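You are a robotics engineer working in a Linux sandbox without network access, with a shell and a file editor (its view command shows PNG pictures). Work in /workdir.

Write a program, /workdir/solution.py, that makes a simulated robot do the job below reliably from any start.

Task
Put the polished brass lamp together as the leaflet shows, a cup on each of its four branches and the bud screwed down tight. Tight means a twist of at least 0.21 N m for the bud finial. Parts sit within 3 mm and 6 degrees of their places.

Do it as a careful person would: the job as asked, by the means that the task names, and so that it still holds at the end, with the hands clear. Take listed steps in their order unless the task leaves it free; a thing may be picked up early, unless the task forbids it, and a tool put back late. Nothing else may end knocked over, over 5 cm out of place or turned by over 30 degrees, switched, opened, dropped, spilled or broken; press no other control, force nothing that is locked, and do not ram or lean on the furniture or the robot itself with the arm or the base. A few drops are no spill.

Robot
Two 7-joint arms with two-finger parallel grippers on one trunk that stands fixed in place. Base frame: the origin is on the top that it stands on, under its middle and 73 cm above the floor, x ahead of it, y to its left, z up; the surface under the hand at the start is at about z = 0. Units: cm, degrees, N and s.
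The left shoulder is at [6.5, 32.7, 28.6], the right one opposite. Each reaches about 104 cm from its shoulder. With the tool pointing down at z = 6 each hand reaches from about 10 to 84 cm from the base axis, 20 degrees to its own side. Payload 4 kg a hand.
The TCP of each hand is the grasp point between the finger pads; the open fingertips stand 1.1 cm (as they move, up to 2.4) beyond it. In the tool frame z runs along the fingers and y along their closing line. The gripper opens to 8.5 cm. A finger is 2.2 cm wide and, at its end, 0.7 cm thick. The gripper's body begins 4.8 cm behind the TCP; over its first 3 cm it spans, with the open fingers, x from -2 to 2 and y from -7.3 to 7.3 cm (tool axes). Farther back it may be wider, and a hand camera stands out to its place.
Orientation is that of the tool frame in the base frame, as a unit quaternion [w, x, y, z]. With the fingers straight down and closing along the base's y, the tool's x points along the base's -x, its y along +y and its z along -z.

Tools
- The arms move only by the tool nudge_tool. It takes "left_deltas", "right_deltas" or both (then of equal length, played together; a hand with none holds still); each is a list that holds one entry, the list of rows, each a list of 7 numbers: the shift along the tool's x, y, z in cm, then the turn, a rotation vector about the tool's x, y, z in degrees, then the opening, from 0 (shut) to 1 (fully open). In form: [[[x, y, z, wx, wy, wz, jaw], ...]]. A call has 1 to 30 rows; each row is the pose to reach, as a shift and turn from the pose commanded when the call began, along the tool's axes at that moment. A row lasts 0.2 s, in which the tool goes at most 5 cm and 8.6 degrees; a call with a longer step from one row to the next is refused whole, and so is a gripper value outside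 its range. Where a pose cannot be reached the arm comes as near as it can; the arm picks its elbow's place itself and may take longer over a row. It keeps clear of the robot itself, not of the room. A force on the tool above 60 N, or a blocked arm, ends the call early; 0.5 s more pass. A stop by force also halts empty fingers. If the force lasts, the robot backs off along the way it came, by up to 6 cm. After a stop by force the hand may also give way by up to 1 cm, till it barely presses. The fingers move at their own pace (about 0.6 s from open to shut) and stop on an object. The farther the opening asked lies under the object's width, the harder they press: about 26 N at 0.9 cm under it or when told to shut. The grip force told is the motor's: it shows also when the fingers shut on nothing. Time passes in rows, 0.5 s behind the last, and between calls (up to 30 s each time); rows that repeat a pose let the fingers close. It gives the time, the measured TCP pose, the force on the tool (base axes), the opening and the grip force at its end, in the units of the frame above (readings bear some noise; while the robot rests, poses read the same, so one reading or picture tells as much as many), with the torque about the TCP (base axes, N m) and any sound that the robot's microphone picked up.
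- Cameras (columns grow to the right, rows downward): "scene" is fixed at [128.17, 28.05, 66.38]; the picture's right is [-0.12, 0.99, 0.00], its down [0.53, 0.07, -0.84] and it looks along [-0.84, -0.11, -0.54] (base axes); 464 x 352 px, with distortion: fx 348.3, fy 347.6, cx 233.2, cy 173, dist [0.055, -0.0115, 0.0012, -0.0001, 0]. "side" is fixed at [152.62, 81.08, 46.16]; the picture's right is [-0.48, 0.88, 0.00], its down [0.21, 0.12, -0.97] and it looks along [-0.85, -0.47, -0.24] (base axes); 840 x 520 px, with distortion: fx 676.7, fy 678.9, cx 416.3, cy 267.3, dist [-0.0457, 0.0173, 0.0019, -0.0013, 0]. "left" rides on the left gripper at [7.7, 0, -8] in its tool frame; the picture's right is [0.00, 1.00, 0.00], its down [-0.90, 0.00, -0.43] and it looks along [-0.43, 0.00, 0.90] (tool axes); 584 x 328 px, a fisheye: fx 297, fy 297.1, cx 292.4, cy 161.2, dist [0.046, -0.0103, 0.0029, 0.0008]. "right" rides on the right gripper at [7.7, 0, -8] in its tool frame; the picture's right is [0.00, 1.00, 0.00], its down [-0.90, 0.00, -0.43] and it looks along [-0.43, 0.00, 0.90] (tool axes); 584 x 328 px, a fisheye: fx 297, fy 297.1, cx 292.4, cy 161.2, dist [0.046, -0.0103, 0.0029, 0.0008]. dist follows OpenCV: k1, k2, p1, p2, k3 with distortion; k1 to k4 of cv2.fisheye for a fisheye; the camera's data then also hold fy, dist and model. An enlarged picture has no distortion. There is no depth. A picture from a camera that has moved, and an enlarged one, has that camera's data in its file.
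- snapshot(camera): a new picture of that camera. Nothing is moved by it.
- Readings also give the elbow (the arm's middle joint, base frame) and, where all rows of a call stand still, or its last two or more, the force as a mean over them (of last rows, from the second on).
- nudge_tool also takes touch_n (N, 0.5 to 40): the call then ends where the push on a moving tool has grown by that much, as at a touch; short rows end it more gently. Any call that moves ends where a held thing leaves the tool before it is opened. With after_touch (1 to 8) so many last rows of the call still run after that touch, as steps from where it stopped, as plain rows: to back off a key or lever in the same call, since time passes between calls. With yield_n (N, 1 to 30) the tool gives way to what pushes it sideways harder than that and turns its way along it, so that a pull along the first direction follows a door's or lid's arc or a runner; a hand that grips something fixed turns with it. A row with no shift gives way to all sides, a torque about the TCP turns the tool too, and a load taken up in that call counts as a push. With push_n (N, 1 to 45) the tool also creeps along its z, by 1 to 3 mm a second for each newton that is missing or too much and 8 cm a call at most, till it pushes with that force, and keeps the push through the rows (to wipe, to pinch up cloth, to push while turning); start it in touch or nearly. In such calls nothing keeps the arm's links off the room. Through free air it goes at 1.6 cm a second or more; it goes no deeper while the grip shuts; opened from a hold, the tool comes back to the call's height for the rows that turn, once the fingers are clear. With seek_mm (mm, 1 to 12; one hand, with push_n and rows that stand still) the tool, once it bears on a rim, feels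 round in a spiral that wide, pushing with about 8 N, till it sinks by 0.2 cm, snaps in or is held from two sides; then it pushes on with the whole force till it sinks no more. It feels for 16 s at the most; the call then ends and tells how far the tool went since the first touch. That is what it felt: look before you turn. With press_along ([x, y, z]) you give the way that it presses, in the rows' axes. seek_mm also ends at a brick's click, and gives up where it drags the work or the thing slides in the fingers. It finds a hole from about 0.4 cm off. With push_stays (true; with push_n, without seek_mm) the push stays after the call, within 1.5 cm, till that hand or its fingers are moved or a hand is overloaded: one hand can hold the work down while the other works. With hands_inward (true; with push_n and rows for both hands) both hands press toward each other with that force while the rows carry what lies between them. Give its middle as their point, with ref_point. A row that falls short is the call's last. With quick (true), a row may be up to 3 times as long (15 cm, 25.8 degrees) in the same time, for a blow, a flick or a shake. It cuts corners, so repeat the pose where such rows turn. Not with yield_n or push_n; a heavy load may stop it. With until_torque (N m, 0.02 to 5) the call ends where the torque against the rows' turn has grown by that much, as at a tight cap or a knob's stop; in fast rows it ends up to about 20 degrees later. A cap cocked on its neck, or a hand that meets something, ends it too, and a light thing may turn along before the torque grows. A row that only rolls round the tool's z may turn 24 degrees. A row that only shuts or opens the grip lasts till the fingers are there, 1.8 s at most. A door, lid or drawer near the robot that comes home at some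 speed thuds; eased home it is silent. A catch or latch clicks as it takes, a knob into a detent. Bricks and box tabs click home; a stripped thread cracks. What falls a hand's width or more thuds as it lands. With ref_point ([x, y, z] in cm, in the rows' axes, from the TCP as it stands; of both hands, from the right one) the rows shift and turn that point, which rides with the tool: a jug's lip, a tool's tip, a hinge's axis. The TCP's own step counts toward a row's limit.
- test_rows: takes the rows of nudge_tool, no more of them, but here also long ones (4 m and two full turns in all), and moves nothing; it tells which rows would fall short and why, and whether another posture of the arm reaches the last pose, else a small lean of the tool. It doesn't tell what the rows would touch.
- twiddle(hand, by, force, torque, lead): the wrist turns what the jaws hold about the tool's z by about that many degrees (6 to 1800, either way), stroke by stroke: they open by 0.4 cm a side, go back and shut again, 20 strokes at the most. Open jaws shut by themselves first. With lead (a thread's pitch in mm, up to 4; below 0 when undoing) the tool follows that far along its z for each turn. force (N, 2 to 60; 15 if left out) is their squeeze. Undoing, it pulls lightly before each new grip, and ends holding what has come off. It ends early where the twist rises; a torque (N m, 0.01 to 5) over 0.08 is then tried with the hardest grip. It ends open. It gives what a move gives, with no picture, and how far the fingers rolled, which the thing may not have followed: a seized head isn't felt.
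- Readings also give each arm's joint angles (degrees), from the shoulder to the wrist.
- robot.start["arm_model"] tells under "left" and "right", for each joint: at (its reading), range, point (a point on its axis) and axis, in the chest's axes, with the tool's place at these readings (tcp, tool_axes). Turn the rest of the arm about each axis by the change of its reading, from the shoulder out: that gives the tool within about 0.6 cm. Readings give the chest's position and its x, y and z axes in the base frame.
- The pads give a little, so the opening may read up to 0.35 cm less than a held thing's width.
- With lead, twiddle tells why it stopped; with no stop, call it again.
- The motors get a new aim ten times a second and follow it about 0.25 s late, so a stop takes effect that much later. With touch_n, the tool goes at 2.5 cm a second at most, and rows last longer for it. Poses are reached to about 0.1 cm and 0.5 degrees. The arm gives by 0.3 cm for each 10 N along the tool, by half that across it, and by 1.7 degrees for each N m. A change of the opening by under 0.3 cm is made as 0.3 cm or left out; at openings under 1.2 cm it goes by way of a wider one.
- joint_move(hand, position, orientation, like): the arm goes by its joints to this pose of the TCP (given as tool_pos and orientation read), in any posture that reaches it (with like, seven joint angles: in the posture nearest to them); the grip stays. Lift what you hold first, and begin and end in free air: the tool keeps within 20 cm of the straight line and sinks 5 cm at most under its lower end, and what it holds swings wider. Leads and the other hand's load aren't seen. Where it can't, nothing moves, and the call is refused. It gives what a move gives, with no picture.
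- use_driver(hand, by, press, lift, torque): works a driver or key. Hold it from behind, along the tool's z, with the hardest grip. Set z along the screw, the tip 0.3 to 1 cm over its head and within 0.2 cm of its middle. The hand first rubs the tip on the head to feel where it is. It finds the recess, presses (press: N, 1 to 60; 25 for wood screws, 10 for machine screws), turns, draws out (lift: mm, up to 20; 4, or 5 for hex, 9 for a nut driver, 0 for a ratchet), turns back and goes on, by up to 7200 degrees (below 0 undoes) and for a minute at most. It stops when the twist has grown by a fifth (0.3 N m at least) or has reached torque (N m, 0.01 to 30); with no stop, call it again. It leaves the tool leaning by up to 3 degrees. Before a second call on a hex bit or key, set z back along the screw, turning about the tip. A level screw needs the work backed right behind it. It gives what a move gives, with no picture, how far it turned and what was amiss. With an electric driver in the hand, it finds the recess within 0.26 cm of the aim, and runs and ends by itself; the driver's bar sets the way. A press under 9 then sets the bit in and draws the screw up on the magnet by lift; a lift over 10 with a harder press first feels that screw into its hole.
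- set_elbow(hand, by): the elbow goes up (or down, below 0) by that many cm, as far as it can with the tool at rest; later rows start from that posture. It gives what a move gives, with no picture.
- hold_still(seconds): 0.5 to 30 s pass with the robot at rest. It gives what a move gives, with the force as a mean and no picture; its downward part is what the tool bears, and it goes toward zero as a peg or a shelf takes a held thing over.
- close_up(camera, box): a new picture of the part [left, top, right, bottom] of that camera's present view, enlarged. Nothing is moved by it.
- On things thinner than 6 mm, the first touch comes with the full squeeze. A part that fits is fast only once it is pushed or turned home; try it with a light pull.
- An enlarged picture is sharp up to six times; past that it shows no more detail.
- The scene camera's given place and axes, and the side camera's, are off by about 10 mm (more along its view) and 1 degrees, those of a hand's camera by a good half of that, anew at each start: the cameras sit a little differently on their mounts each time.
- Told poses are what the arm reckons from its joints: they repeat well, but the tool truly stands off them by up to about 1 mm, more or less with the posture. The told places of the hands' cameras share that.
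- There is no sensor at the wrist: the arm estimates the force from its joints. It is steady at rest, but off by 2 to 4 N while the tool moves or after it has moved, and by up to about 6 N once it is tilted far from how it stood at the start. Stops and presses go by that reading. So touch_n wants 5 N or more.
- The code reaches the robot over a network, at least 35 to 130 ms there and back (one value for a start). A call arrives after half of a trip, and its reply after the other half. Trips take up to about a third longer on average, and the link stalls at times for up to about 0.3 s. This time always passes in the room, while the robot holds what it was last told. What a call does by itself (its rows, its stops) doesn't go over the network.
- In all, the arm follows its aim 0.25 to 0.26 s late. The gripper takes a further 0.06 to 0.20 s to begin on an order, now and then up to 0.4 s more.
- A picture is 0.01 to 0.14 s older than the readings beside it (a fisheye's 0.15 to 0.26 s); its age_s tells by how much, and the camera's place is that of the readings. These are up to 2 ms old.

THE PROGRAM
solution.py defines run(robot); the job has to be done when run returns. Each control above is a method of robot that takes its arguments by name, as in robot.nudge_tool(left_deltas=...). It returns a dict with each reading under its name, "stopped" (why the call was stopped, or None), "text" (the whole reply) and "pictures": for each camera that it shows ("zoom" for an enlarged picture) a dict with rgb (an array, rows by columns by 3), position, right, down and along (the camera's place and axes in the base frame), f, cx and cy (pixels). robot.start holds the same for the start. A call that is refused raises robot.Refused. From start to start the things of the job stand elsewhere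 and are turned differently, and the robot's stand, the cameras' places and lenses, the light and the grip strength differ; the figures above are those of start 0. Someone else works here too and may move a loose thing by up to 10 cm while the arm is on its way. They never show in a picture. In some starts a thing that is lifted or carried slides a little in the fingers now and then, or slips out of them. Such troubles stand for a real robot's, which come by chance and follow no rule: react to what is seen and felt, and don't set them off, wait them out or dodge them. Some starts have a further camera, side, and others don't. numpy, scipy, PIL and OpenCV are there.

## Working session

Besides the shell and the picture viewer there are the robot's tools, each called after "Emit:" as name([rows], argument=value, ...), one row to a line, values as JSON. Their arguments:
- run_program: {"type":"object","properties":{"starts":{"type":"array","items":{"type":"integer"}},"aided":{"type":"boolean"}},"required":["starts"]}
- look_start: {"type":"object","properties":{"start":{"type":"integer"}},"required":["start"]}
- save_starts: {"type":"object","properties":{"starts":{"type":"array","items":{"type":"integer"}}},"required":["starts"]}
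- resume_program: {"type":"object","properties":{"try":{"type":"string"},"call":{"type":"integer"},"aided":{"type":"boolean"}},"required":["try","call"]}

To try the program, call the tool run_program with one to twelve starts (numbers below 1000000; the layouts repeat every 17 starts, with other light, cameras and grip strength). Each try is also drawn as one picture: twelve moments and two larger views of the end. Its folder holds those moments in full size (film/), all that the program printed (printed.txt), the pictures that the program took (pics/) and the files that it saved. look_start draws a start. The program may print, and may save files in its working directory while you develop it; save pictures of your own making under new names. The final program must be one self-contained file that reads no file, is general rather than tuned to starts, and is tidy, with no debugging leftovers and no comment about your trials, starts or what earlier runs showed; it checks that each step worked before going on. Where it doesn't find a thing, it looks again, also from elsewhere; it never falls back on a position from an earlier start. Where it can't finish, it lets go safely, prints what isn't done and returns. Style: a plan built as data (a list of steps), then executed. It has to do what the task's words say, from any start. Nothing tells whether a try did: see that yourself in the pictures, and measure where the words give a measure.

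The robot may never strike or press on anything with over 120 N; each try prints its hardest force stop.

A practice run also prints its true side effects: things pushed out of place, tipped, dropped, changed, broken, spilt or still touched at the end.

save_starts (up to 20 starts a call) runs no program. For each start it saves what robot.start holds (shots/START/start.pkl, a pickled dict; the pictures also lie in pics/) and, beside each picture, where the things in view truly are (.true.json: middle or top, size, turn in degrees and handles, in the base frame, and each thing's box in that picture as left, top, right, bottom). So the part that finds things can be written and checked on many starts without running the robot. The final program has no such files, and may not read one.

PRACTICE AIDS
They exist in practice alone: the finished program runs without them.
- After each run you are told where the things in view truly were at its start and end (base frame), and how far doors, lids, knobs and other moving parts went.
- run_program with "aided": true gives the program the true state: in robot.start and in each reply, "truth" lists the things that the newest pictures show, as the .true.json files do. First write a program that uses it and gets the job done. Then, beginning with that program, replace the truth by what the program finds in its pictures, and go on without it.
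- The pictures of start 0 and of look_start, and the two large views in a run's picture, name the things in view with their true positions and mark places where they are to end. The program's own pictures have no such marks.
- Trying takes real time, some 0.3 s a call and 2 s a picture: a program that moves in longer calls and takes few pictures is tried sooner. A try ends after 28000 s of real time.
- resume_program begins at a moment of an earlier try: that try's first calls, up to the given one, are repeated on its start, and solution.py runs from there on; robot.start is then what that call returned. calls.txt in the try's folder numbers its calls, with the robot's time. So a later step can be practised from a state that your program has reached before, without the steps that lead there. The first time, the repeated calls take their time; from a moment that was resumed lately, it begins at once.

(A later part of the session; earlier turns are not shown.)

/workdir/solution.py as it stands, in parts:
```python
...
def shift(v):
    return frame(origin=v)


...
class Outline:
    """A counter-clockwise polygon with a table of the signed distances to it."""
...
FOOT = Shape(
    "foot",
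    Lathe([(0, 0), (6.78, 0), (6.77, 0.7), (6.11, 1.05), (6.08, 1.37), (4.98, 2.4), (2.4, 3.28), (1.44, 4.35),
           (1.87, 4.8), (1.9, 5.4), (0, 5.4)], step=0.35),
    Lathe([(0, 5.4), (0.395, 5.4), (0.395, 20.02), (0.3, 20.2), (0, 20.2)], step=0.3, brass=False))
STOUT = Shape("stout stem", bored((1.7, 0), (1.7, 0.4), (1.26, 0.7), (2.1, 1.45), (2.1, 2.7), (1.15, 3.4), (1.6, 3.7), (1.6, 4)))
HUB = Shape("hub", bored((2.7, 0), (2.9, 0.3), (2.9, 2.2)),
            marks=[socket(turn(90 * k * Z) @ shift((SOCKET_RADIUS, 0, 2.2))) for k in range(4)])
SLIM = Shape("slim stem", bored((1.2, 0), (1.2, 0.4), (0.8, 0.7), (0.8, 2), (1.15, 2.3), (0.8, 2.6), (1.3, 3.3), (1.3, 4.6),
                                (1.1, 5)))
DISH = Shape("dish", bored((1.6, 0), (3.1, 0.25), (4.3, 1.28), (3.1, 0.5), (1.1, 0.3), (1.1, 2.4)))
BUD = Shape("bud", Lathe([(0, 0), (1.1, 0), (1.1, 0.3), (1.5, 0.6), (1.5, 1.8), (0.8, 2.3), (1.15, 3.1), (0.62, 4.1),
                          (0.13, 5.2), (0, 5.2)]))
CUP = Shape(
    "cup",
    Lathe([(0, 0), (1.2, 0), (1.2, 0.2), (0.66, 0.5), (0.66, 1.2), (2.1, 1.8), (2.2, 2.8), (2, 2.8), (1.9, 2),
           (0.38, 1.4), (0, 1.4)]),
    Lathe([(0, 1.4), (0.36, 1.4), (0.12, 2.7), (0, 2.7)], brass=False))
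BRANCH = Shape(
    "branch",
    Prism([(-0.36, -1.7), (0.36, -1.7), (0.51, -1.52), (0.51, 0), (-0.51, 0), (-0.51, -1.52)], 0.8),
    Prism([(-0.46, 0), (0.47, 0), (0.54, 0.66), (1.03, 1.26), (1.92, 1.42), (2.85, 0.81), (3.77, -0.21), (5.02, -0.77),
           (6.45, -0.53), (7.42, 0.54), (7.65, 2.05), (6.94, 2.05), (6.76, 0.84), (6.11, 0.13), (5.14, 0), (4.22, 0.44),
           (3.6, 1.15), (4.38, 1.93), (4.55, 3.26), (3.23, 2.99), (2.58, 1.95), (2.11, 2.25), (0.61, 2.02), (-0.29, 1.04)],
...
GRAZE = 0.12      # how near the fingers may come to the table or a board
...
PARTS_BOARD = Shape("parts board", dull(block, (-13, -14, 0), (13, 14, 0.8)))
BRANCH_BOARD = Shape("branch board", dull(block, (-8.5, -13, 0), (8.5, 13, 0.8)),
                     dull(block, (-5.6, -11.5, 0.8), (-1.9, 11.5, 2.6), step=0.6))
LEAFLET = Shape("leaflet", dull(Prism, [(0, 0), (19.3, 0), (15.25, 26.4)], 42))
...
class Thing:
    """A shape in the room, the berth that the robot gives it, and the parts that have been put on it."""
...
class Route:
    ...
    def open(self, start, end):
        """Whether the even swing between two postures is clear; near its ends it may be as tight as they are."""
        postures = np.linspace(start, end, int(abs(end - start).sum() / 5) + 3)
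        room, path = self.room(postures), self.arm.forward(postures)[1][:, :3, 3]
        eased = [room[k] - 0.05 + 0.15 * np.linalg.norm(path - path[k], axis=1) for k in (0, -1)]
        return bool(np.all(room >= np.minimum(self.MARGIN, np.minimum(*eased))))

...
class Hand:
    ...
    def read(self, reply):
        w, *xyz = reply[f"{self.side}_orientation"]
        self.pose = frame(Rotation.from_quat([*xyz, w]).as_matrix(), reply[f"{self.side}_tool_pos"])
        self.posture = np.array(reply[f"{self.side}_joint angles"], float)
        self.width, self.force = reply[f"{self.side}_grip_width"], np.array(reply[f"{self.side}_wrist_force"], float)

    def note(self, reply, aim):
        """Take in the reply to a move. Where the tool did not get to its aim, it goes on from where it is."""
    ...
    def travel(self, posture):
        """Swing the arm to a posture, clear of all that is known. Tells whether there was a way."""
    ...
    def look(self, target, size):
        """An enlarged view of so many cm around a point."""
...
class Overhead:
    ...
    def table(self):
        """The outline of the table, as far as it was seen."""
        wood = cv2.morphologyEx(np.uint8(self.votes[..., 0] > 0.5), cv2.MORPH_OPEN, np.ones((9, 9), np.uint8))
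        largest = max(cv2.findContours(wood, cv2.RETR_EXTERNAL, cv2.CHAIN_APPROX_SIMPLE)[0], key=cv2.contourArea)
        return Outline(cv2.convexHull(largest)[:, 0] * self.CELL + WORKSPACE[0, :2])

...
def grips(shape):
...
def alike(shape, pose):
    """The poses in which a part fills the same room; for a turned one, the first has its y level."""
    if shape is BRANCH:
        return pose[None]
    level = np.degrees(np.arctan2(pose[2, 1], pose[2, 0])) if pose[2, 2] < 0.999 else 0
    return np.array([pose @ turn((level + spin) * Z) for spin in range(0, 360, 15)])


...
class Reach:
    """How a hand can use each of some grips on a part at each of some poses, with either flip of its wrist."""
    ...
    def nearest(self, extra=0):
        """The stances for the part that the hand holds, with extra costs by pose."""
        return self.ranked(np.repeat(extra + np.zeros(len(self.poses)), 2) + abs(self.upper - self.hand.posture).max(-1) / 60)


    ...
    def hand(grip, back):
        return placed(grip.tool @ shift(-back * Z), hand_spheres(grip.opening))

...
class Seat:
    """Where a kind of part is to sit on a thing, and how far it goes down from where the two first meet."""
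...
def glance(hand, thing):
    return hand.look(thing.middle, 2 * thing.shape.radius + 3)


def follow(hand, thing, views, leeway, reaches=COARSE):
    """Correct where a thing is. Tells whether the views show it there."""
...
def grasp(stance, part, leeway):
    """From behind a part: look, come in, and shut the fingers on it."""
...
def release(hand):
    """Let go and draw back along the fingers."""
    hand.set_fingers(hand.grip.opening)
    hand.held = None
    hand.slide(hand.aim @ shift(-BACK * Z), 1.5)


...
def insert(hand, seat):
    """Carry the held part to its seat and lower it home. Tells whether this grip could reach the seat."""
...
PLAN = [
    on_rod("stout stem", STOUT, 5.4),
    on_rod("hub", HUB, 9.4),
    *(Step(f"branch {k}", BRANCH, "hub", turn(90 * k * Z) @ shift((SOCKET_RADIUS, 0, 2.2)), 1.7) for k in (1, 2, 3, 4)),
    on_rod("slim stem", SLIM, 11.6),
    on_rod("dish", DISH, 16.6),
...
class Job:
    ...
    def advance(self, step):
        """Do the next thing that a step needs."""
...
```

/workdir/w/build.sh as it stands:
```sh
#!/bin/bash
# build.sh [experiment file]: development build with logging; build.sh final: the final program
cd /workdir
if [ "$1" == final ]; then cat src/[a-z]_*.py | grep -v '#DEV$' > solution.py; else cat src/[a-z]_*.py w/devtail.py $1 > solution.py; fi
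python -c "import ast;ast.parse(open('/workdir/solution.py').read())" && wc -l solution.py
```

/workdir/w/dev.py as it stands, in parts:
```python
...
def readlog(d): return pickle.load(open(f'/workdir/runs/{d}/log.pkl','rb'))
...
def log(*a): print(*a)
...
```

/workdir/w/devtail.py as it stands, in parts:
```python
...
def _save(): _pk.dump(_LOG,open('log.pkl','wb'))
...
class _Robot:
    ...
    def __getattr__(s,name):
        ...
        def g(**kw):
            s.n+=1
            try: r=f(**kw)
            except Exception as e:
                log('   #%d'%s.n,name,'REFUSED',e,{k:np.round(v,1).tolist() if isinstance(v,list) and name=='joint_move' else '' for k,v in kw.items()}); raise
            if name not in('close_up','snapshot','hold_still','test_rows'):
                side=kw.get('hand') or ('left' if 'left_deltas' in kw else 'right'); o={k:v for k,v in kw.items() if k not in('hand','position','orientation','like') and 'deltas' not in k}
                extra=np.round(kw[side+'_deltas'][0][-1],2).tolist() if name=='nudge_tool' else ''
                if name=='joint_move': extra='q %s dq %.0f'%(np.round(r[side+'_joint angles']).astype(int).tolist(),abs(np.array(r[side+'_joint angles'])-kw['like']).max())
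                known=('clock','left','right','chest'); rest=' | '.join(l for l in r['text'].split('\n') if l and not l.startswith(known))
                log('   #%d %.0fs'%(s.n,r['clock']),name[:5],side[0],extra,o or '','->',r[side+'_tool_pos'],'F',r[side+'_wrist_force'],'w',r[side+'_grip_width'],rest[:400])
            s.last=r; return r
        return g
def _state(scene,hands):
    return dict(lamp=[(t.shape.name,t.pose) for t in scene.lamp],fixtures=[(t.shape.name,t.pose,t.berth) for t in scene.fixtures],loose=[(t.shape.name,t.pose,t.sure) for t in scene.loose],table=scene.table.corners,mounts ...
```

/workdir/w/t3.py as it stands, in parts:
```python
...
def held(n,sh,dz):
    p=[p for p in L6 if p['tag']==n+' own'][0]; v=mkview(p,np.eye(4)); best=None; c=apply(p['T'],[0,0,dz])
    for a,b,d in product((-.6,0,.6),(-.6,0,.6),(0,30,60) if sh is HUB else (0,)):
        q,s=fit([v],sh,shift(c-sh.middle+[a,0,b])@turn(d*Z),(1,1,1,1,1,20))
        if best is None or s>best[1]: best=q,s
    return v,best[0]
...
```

```bash
cd /workdir; python - <<'EOF'
p='w/devtail.py'; s=open(p).read()
s=s.replace("log('   #%d %.0fs'%(s.n,r['clock']),name[:5]","log('   #%d %.0fs/%.0f'%(s.n,r['clock'],_tm.time()-_T0),name[:5]")
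s=s.replace("rest[:400])","rest.replace('the commanded pose now lies on the row\\'s line, as far along as the tool got','').replace('the force on the tool changed by as much as was asked','TOUCH')[:500])")
s=s[:s.index('def _state')]
s+='''_SH={s.name:s for s in (FOOT,STOUT,HUB,SLIM,DISH,BUD,CUP,BRANCH,LEAFLET,PARTS_BOARD,BRANCH_BOARD)}
_CK={}; _RESUME=None
def _checkpoint(job):
    sc=job.scene; allt=sc.fixtures+sc.lamp+sc.loose; ix=lambda t: None if t is None else allt.index(t)
    gi=lambda h: h.held and grips(h.held.shape).index(h.grip)
    st=dict(things=[(t.shape.name,t.pose,t.berth,[ix(r) for r in t.riders],t.sure) for t in allt],counts=(len(sc.fixtures),len(sc.lamp)),table=sc.table.corners,floor=sc.floor,
        built={k:ix(t) for k,t in job.built.items()},failed=job.failed,
        hands=[dict(lens={k:v for k,v in h.lens.items() if k!='rgb'},size=h.lens['rgb'].shape,held=ix(h.held),grip=gi(h),**{k:getattr(h,k) for k in ('camera','mount','aim','opening','hold')}) for h in job.hands])
    n=job.hands[0].robot.n; _CK[n]=st; log('CHECKPOINT',n); _pk.dump(_CK,open('ckpt.pkl','wb'))
def _restore(robot,st):
    robot.start=dict(robot.start,pictures={s:dict(h['lens'],rgb=np.zeros(h['size'],np.uint8)) for s,h in zip(('left','right'),st['hands'])})
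    job=Job(robot); sc=job.scene; allt=[Thing(_SH[n],p,b,[],su) for n,p,b,r,su in st['things']]
    for t,e in zip(allt,st['things']): t.riders=[allt[k] for k in e[3]]
    a,b=st['counts']; sc.fixtures,sc.lamp,sc.loose=allt[:a],allt[a:a+b],allt[a+b:]; sc.table=Outline(st['table']); sc.floor=st['floor']
    job.built={k:allt[i] for k,i in st['built'].items()}; job.failed=st['failed']
    for h,d in zip(job.hands,st['hands']):
        for k in ('camera','mount','aim','opening','hold'): setattr(h,k,d[k])
        if d['held'] is not None: h.held=allt[d['held']]; h.grip=grips(h.held.shape)[d['grip']]
    return job
def _job(robot):
    robot=_Robot(robot)
    if _RESUME is None: return robot,Job(robot)
    import base64
    n,st=_pk.loads(base64.b64decode(_RESUME)); robot.n=n
    r=robot._r.hold_still(seconds=.5); robot.n+=1; robot.start=r
    return robot,_restore(robot,st)
'''
open(p,'w').write(s)
EOF
cat > w/resume.sh <<'EOF'
#!/bin/bash
# resume.sh experiment run call
cd /workdir; w/build.sh $1
python - <<PY
import pickle,base64
ck=pickle.load(open('runs/$2/ckpt.pkl','rb')); print(list(ck))
open('solution.py','a').write('\n_RESUME=%r\n'%base64.b64encode(pickle.dumps(($3,ck[$3]))))
PY
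EOF
chmod +x w/resume.sh
cat > w/t27.py <<'EOF'
exec(open('/workdir/w/dev.py').read())
d='014_start6'; S=pickle.load(open(f'runs/{d}/state.pkl','rb')); Lg=readlog(d); last=Lg[-1]; st0=pickle.load(open('shots/6/start.pkl','rb'))
th=last['things'][3:]; print([(n,p[:3,3].round(1)) for n,p in th])
th[8]=(th[8][0],th[3][1]@shift(16.6*Z))
riders={3:[4,5,7,8],5:[6]}
things=[(n,p,GRAZE if 'board' in n else .25,riders.get(k,[]),True) for k,(n,p) in enumerate(th)]
hands=[]
for s in ('left','right'):
    p=[e for e in Lg if e['side']==s][-1]; lens=st0['pictures'][s]
    hands.append(dict(lens={k:v for k,v in lens.items() if k!='rgb'},size=lens['rgb'].shape,held=None,grip=None,camera=p['camera'],mount=p['mount'],aim=None,opening=p['w'],hold=None))
st=dict(things=things,counts=(3,6),table=S['table'],floor=GRAZE,built={'foot':3,'stout stem':4,'hub':5,'branch 1':6,'slim stem':7,'dish':8},failed=[],hands=hands)
pickle.dump({282:st},open(f'runs/{d}/ckpt.pkl','wb'))
EOF
python w/t27.py
cat > w/e10.py <<'EOF'
import traceback
def run(robot):
    robot,job=_job(robot); scene=job.scene; hands=job.hands
    try:
        for h in hands: h.aim=h.pose
        step=PLAN[8]; TAG[0]='bud'; job.advance(step); hand=[h for h in hands if h.held][0]
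        seat=Seat(step.shape,job.built[step.on],step.at,step.depth); part=hand.held
        insert(hand,seat); _checkpoint(job)
        release(hand); follow(hand,part,[glance(hand,part)],(.2,.2,.3,4,4,10)); _checkpoint(job)
        stance=next(Reach(hand,alike(BUD,part.pose),[g for g in grips(BUD) if g.final],0,part).nearest())
        hand.travel(stance.outer); grasp(stance,part,(.2,.2,.3,4,4,10)); _checkpoint(job)
        for k in range(5):
            r=robot.twiddle(hand=hand.side,by=360,force=20,torque=.3,lead=1.5); hand.note(r,hand.aim); hand.aim=hand.pose; log('torque',r[hand.side+'_wrist_torque'])
            follow(hand,part,[glance(hand,part)],(.2,.2,.3,4,4,10)); follow(hand,job.built['branch 1'],[hand.look(job.built['branch 1'].middle,20)],(1,1,.1,1,1,10))
    except Exception:
        log(traceback.format_exc())
    finally:
        _save(); log('real',_tm.time()-_T0,'cpu',_tm.process_time())
EOF
w/resume.sh w/e10.py 014_start6 282
```

```text
[('leaflet', array([ 47.6, -25.4,   0. ])), ('parts board', array([ 29.7, -26.4,   0. ])), ('branch board', array([25., 29., -0.])), ('foot', array([19.8,  4.9,  0. ])), ('stout stem', array([19.8,  4.9,  5.4])), ('hub', array([19.9,  4.9,  9.4])), ('branch', array([18.2,  6. , 11.6])), ('slim stem', array([19.9,  4.9, 11.6])), ('dish', array([19.8,  4.9, 16.6])), ('cup', array([ 28.3, -27. ,   0.8])), ('cup', array([ 20.2, -27.2,   0.8])), ('cup', array([ 28.5, -35. ,   0.8])), ('cup', array([ 20.5, -35.2,   0.8])), ('bud', array([ 36.7, -24.2,   0.8])), ('branch', array([21.1, 20.8,  1.2])), ('branch', array([25.5, 33.8,  1.2])), ('branch', array([29.7, 42.6,  1. ]))]
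1854 solution.py
[282]
```

Emit:
resume_program(try="014_start6", call=282)

```text
refused: call: 1 to 281 in that try
```

Emit:
resume_program(try="014_start6", call=281)

```text
start 6: the program ran to its end; ended at 645 s after 73 calls; force stops 0; side effects: none; picture: runs/015_start6/film.png
truly, at the start (base frame, cm): lamp foot middle [19.8, 4.9, 10.1], turned 175.0 degrees; stout lamp stem middle [41.7, -19.1, 2.8], turned 6.0 degrees; branch hub middle [28.5, -16.9, 1.9], turned -28.0 degrees; slim lamp stem middle [17.6, -17.4, 3.3], turned 158.0 degrees; crown dish middle [37.2, -36.3, 2.0], turned -84.0 degrees; lamp branch middle [33.9, 37.3, 2.1], turned -60.0 degrees; lamp branch middle [21.9, 35.0, 1.5], turned 176.0 degrees; lamp branch middle [18.5, 23.8, 1.5], turned 144.0 degrees; lamp branch middle [26.8, 45.2, 1.1], turned 150.0 degrees; wick cup middle [28.3, -26.9, 2.2], turned -88.0 degrees; wick cup middle [28.5, -34.9, 2.2], turned -88.0 degrees; wick cup middle [20.3, -27.2, 2.2], turned -88.0 degrees; wick cup middle [20.6, -35.2, 2.2], turned -88.0 degrees; bud finial middle [36.8, -24.2, 3.4], turned -88.0 degrees; brass lamp leaflet middle [57.2, -24.9, 13.3], turned -88.0 degrees; lamp parts board middle [29.8, -26.4, 0.4], turned -88.0 degrees
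truly, at the end (base frame, cm): lamp foot middle [19.8, 5.0, 10.1], turned 175.0 degrees; stout lamp stem middle [19.9, 5.0, 7.4], turned 83.0 degrees; branch hub middle [19.9, 5.0, 10.5], turned -33.0 degrees; slim lamp stem middle [19.8, 4.9, 14.1], turned -171.0 degrees; crown dish middle [19.8, 4.9, 17.8], turned -98.0 degrees; lamp branch middle [15.0, 8.1, 12.3], turned 147.0 degrees; lamp branch middle [21.9, 35.0, 1.5], turned 176.0 degrees; lamp branch middle [18.5, 23.8, 1.5], turned 144.0 degrees; lamp branch middle [26.8, 45.2, 1.1], turned 150.0 degrees; wick cup middle [28.3, -26.9, 2.2], turned -88.0 degrees; wick cup middle [28.5, -34.9, 2.2], turned -88.0 degrees; wick cup middle [20.3, -27.2, 2.2], turned -88.0 degrees; wick cup middle [20.6, -35.2, 2.2], turned -88.0 degrees; bud finial middle [19.8, 5.0, 21.7], turned -49.0 degrees; branch board middle [25.0, 29.0, 1.3], turned 180.0 degrees; lamp parts board middle [29.8, -26.4, 0.4], turned -88.0 degrees
```

```bash
cd /workdir; sed -n '/touch_n.: 6/,$p' runs/015_start6/trace.txt | cut -c1-600 | sed 's/ z\[.*v / v/' | tail -42
```

```text
   #320 458s/686 nudge l [-0.0, -0.02, 2.24, 0.05, -0.06, 0.05, 0.0] {'touch_n': 6} -> [19.83, 4.94, 22.77] F [-1.6, -0.3, 2.0] w 2.91 stopped in row 11 (left hand): TOUCH; 
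      short 0.77
      measure bud [-0.05  0.01  0.08  0.17  0.25  0.  ] support 0.44 (19.89 4.99 19.72) v10
CHECKPOINT 322
   #323 460s/695 nudge l [0.0, 0.0, 0.0, 0.0, 0.0, 0.0, 0.55]  -> [19.83, 4.94, 22.77] F [-1.3, -0.7, 1.8] w 4.67 
   #324 462s/697 nudge l [0.0, -0.0, -8.0, 0.0, 0.0, 0.0, 0.55]  -> [19.82, 4.98, 30.78] F [-0.7, 1.3, -1.4] w 4.67 
      follow bud [ 0.01 -0.02 -0.15 -0.15 -0.25  0.  ] support 0.38 (19.90 4.98 19.57) v11
CHECKPOINT 326
   #327 465s/702 joint l q [60, 2, -3, 105, 0, 73, 102] dq 3  -> [20.33, 5.09, 30.82] F [-0.8, -0.5, 0.4] w 4.67 
      follow bud [-0.01 -0.02 -0.01  0.13 -0.07  0.  ] support 0.41 (19.91 4.97 19.56) v12
   #330 467s/706 nudge l [-0.01, -0.04, 5.01, -0.18, 0.08, -0.0, 0.55]  -> [20.34, 5.1, 25.82] F [-1.6, 0.6, 1.4] w 4.67 
      follow bud [-0.03  0.04  0.18 -0.34 -0.18  0.  ] support 0.36 (19.87 4.97 19.74) v13
   #333 469s/709 nudge l [0.06, 0.03, 0.32, 0.0, -0.0, -0.0, 0.55]  -> [20.36, 5.09, 25.51] F [-1.6, 0.4, 1.1] w 4.67 
   #334 472s/712 nudge l [-0.0, -0.0, 2.5, 0.0, 0.0, 0.0, 0.55] {'touch_n': 8} -> [20.28, 5.1, 22.99] F [-1.6, 0.0, 0.8] w 4.67 
   #335 473s/716 nudge l [0.0, 0.0, 0.0, 0.0, 0.0, 0.0, 0.0]  -> [20.29, 5.09, 23.0] F [-1.8, 0.2, 0.8] w 3.04 
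CHECKPOINT 335
   #336 505s/797 twidd l  {'by': 360, 'force': 20, 'torque': 0.3, 'lead': 1.5} -> [19.87, 4.99, 22.82] F [-1.7, -0.5, 0.0] w 4.61 fingers rolled: 360.0 | strokes: 3
torque [0.1, -0.46, -0.12]
      follow bud [ 0.38 -0.2   0.15 -0.07 -0.78  0.01] support 0.35 (19.86 5.01 19.70) v14
      follow branch [-0.09 -0.01  0.01  0.25  0.09  0.01] support 0.54 (18.23 6.00 11.65) v15
   #340 541s/896 twidd l  {'by': 360, 'force': 20, 'torque': 0.3, 'lead': 1.5} -> [19.8, 4.92, 22.72] F [-1.0, 0.9, 0.3] w 4.67 fingers rolled: 360.0 | strokes: 4
torque [-0.07, -0.21, 0.07]
      follow bud [ 0.48 -0.23  0.12 -0.2  -0.58  0.  ] support 0.35 (19.89 5.00 19.57) v16
      follow branch [-0.03 -0.01  0.    0.06  0.05  0.04] support 0.56 (18.26 5.99 11.65) v17
   #344 575s/984 twidd l  {'by': 360, 'force': 20, 'torque': 0.3, 'lead': 1.5} -> [19.79, 4.94, 22.54] F [-1.0, 0.3, 0.9] w 4.64 fingers rolled: 360.0 | strokes: 4
torque [-0.06, -0.19, -0.1]
      follow bud [ 0.45 -0.22  0.15  0.08 -0.02  0.01] support 0.37 (19.87 5.01 19.42) v18
      follow branch [ 0.02  0.02  0.02  0.    0.05 -0.05] support 0.56 (18.23 5.99 11.67) v19
   #348 609s/1069 twidd l  {'by': 360, 'force': 20, 'torque': 0.3, 'lead': 1.5} -> [19.82, 4.91, 22.44] F [-1.9, 0.7, -0.3] w 4.51 fingers rolled: 360.0 | strokes: 4
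torque [-0.23, -0.29, -0.12]
      follow bud [ 0.47 -0.24  0.09 -0.71  0.03 -0.05] support 0.38 (19.89 5.00 19.26) v20
      follow branch [-0.01 -0.01  0.    0.02  0.04  0.02] support 0.56 (18.25 5.99 11.67) v21
   #352 643s/1172 twidd l  {'by': 360, 'force': 20, 'torque': 0.3, 'lead': 1.5} -> [19.84, 4.91, 22.42] F [-1.1, 0.0, -0.8] w 4.48 fingers rolled: 360.0 | strokes: 4
torque [-0.09, -0.18, -0.07]
      follow bud [ 0.44 -0.26  0.02 -1.39  0.18 -0.1 ] support 0.39 (19.89 5.00 19.17) v22
      follow branch [0.   0.   0.01 0.03 0.   0.01] support 0.56 (18.24 5.99 11.67) v23
real 1175.1353497505188 cpu 6.793536848
```

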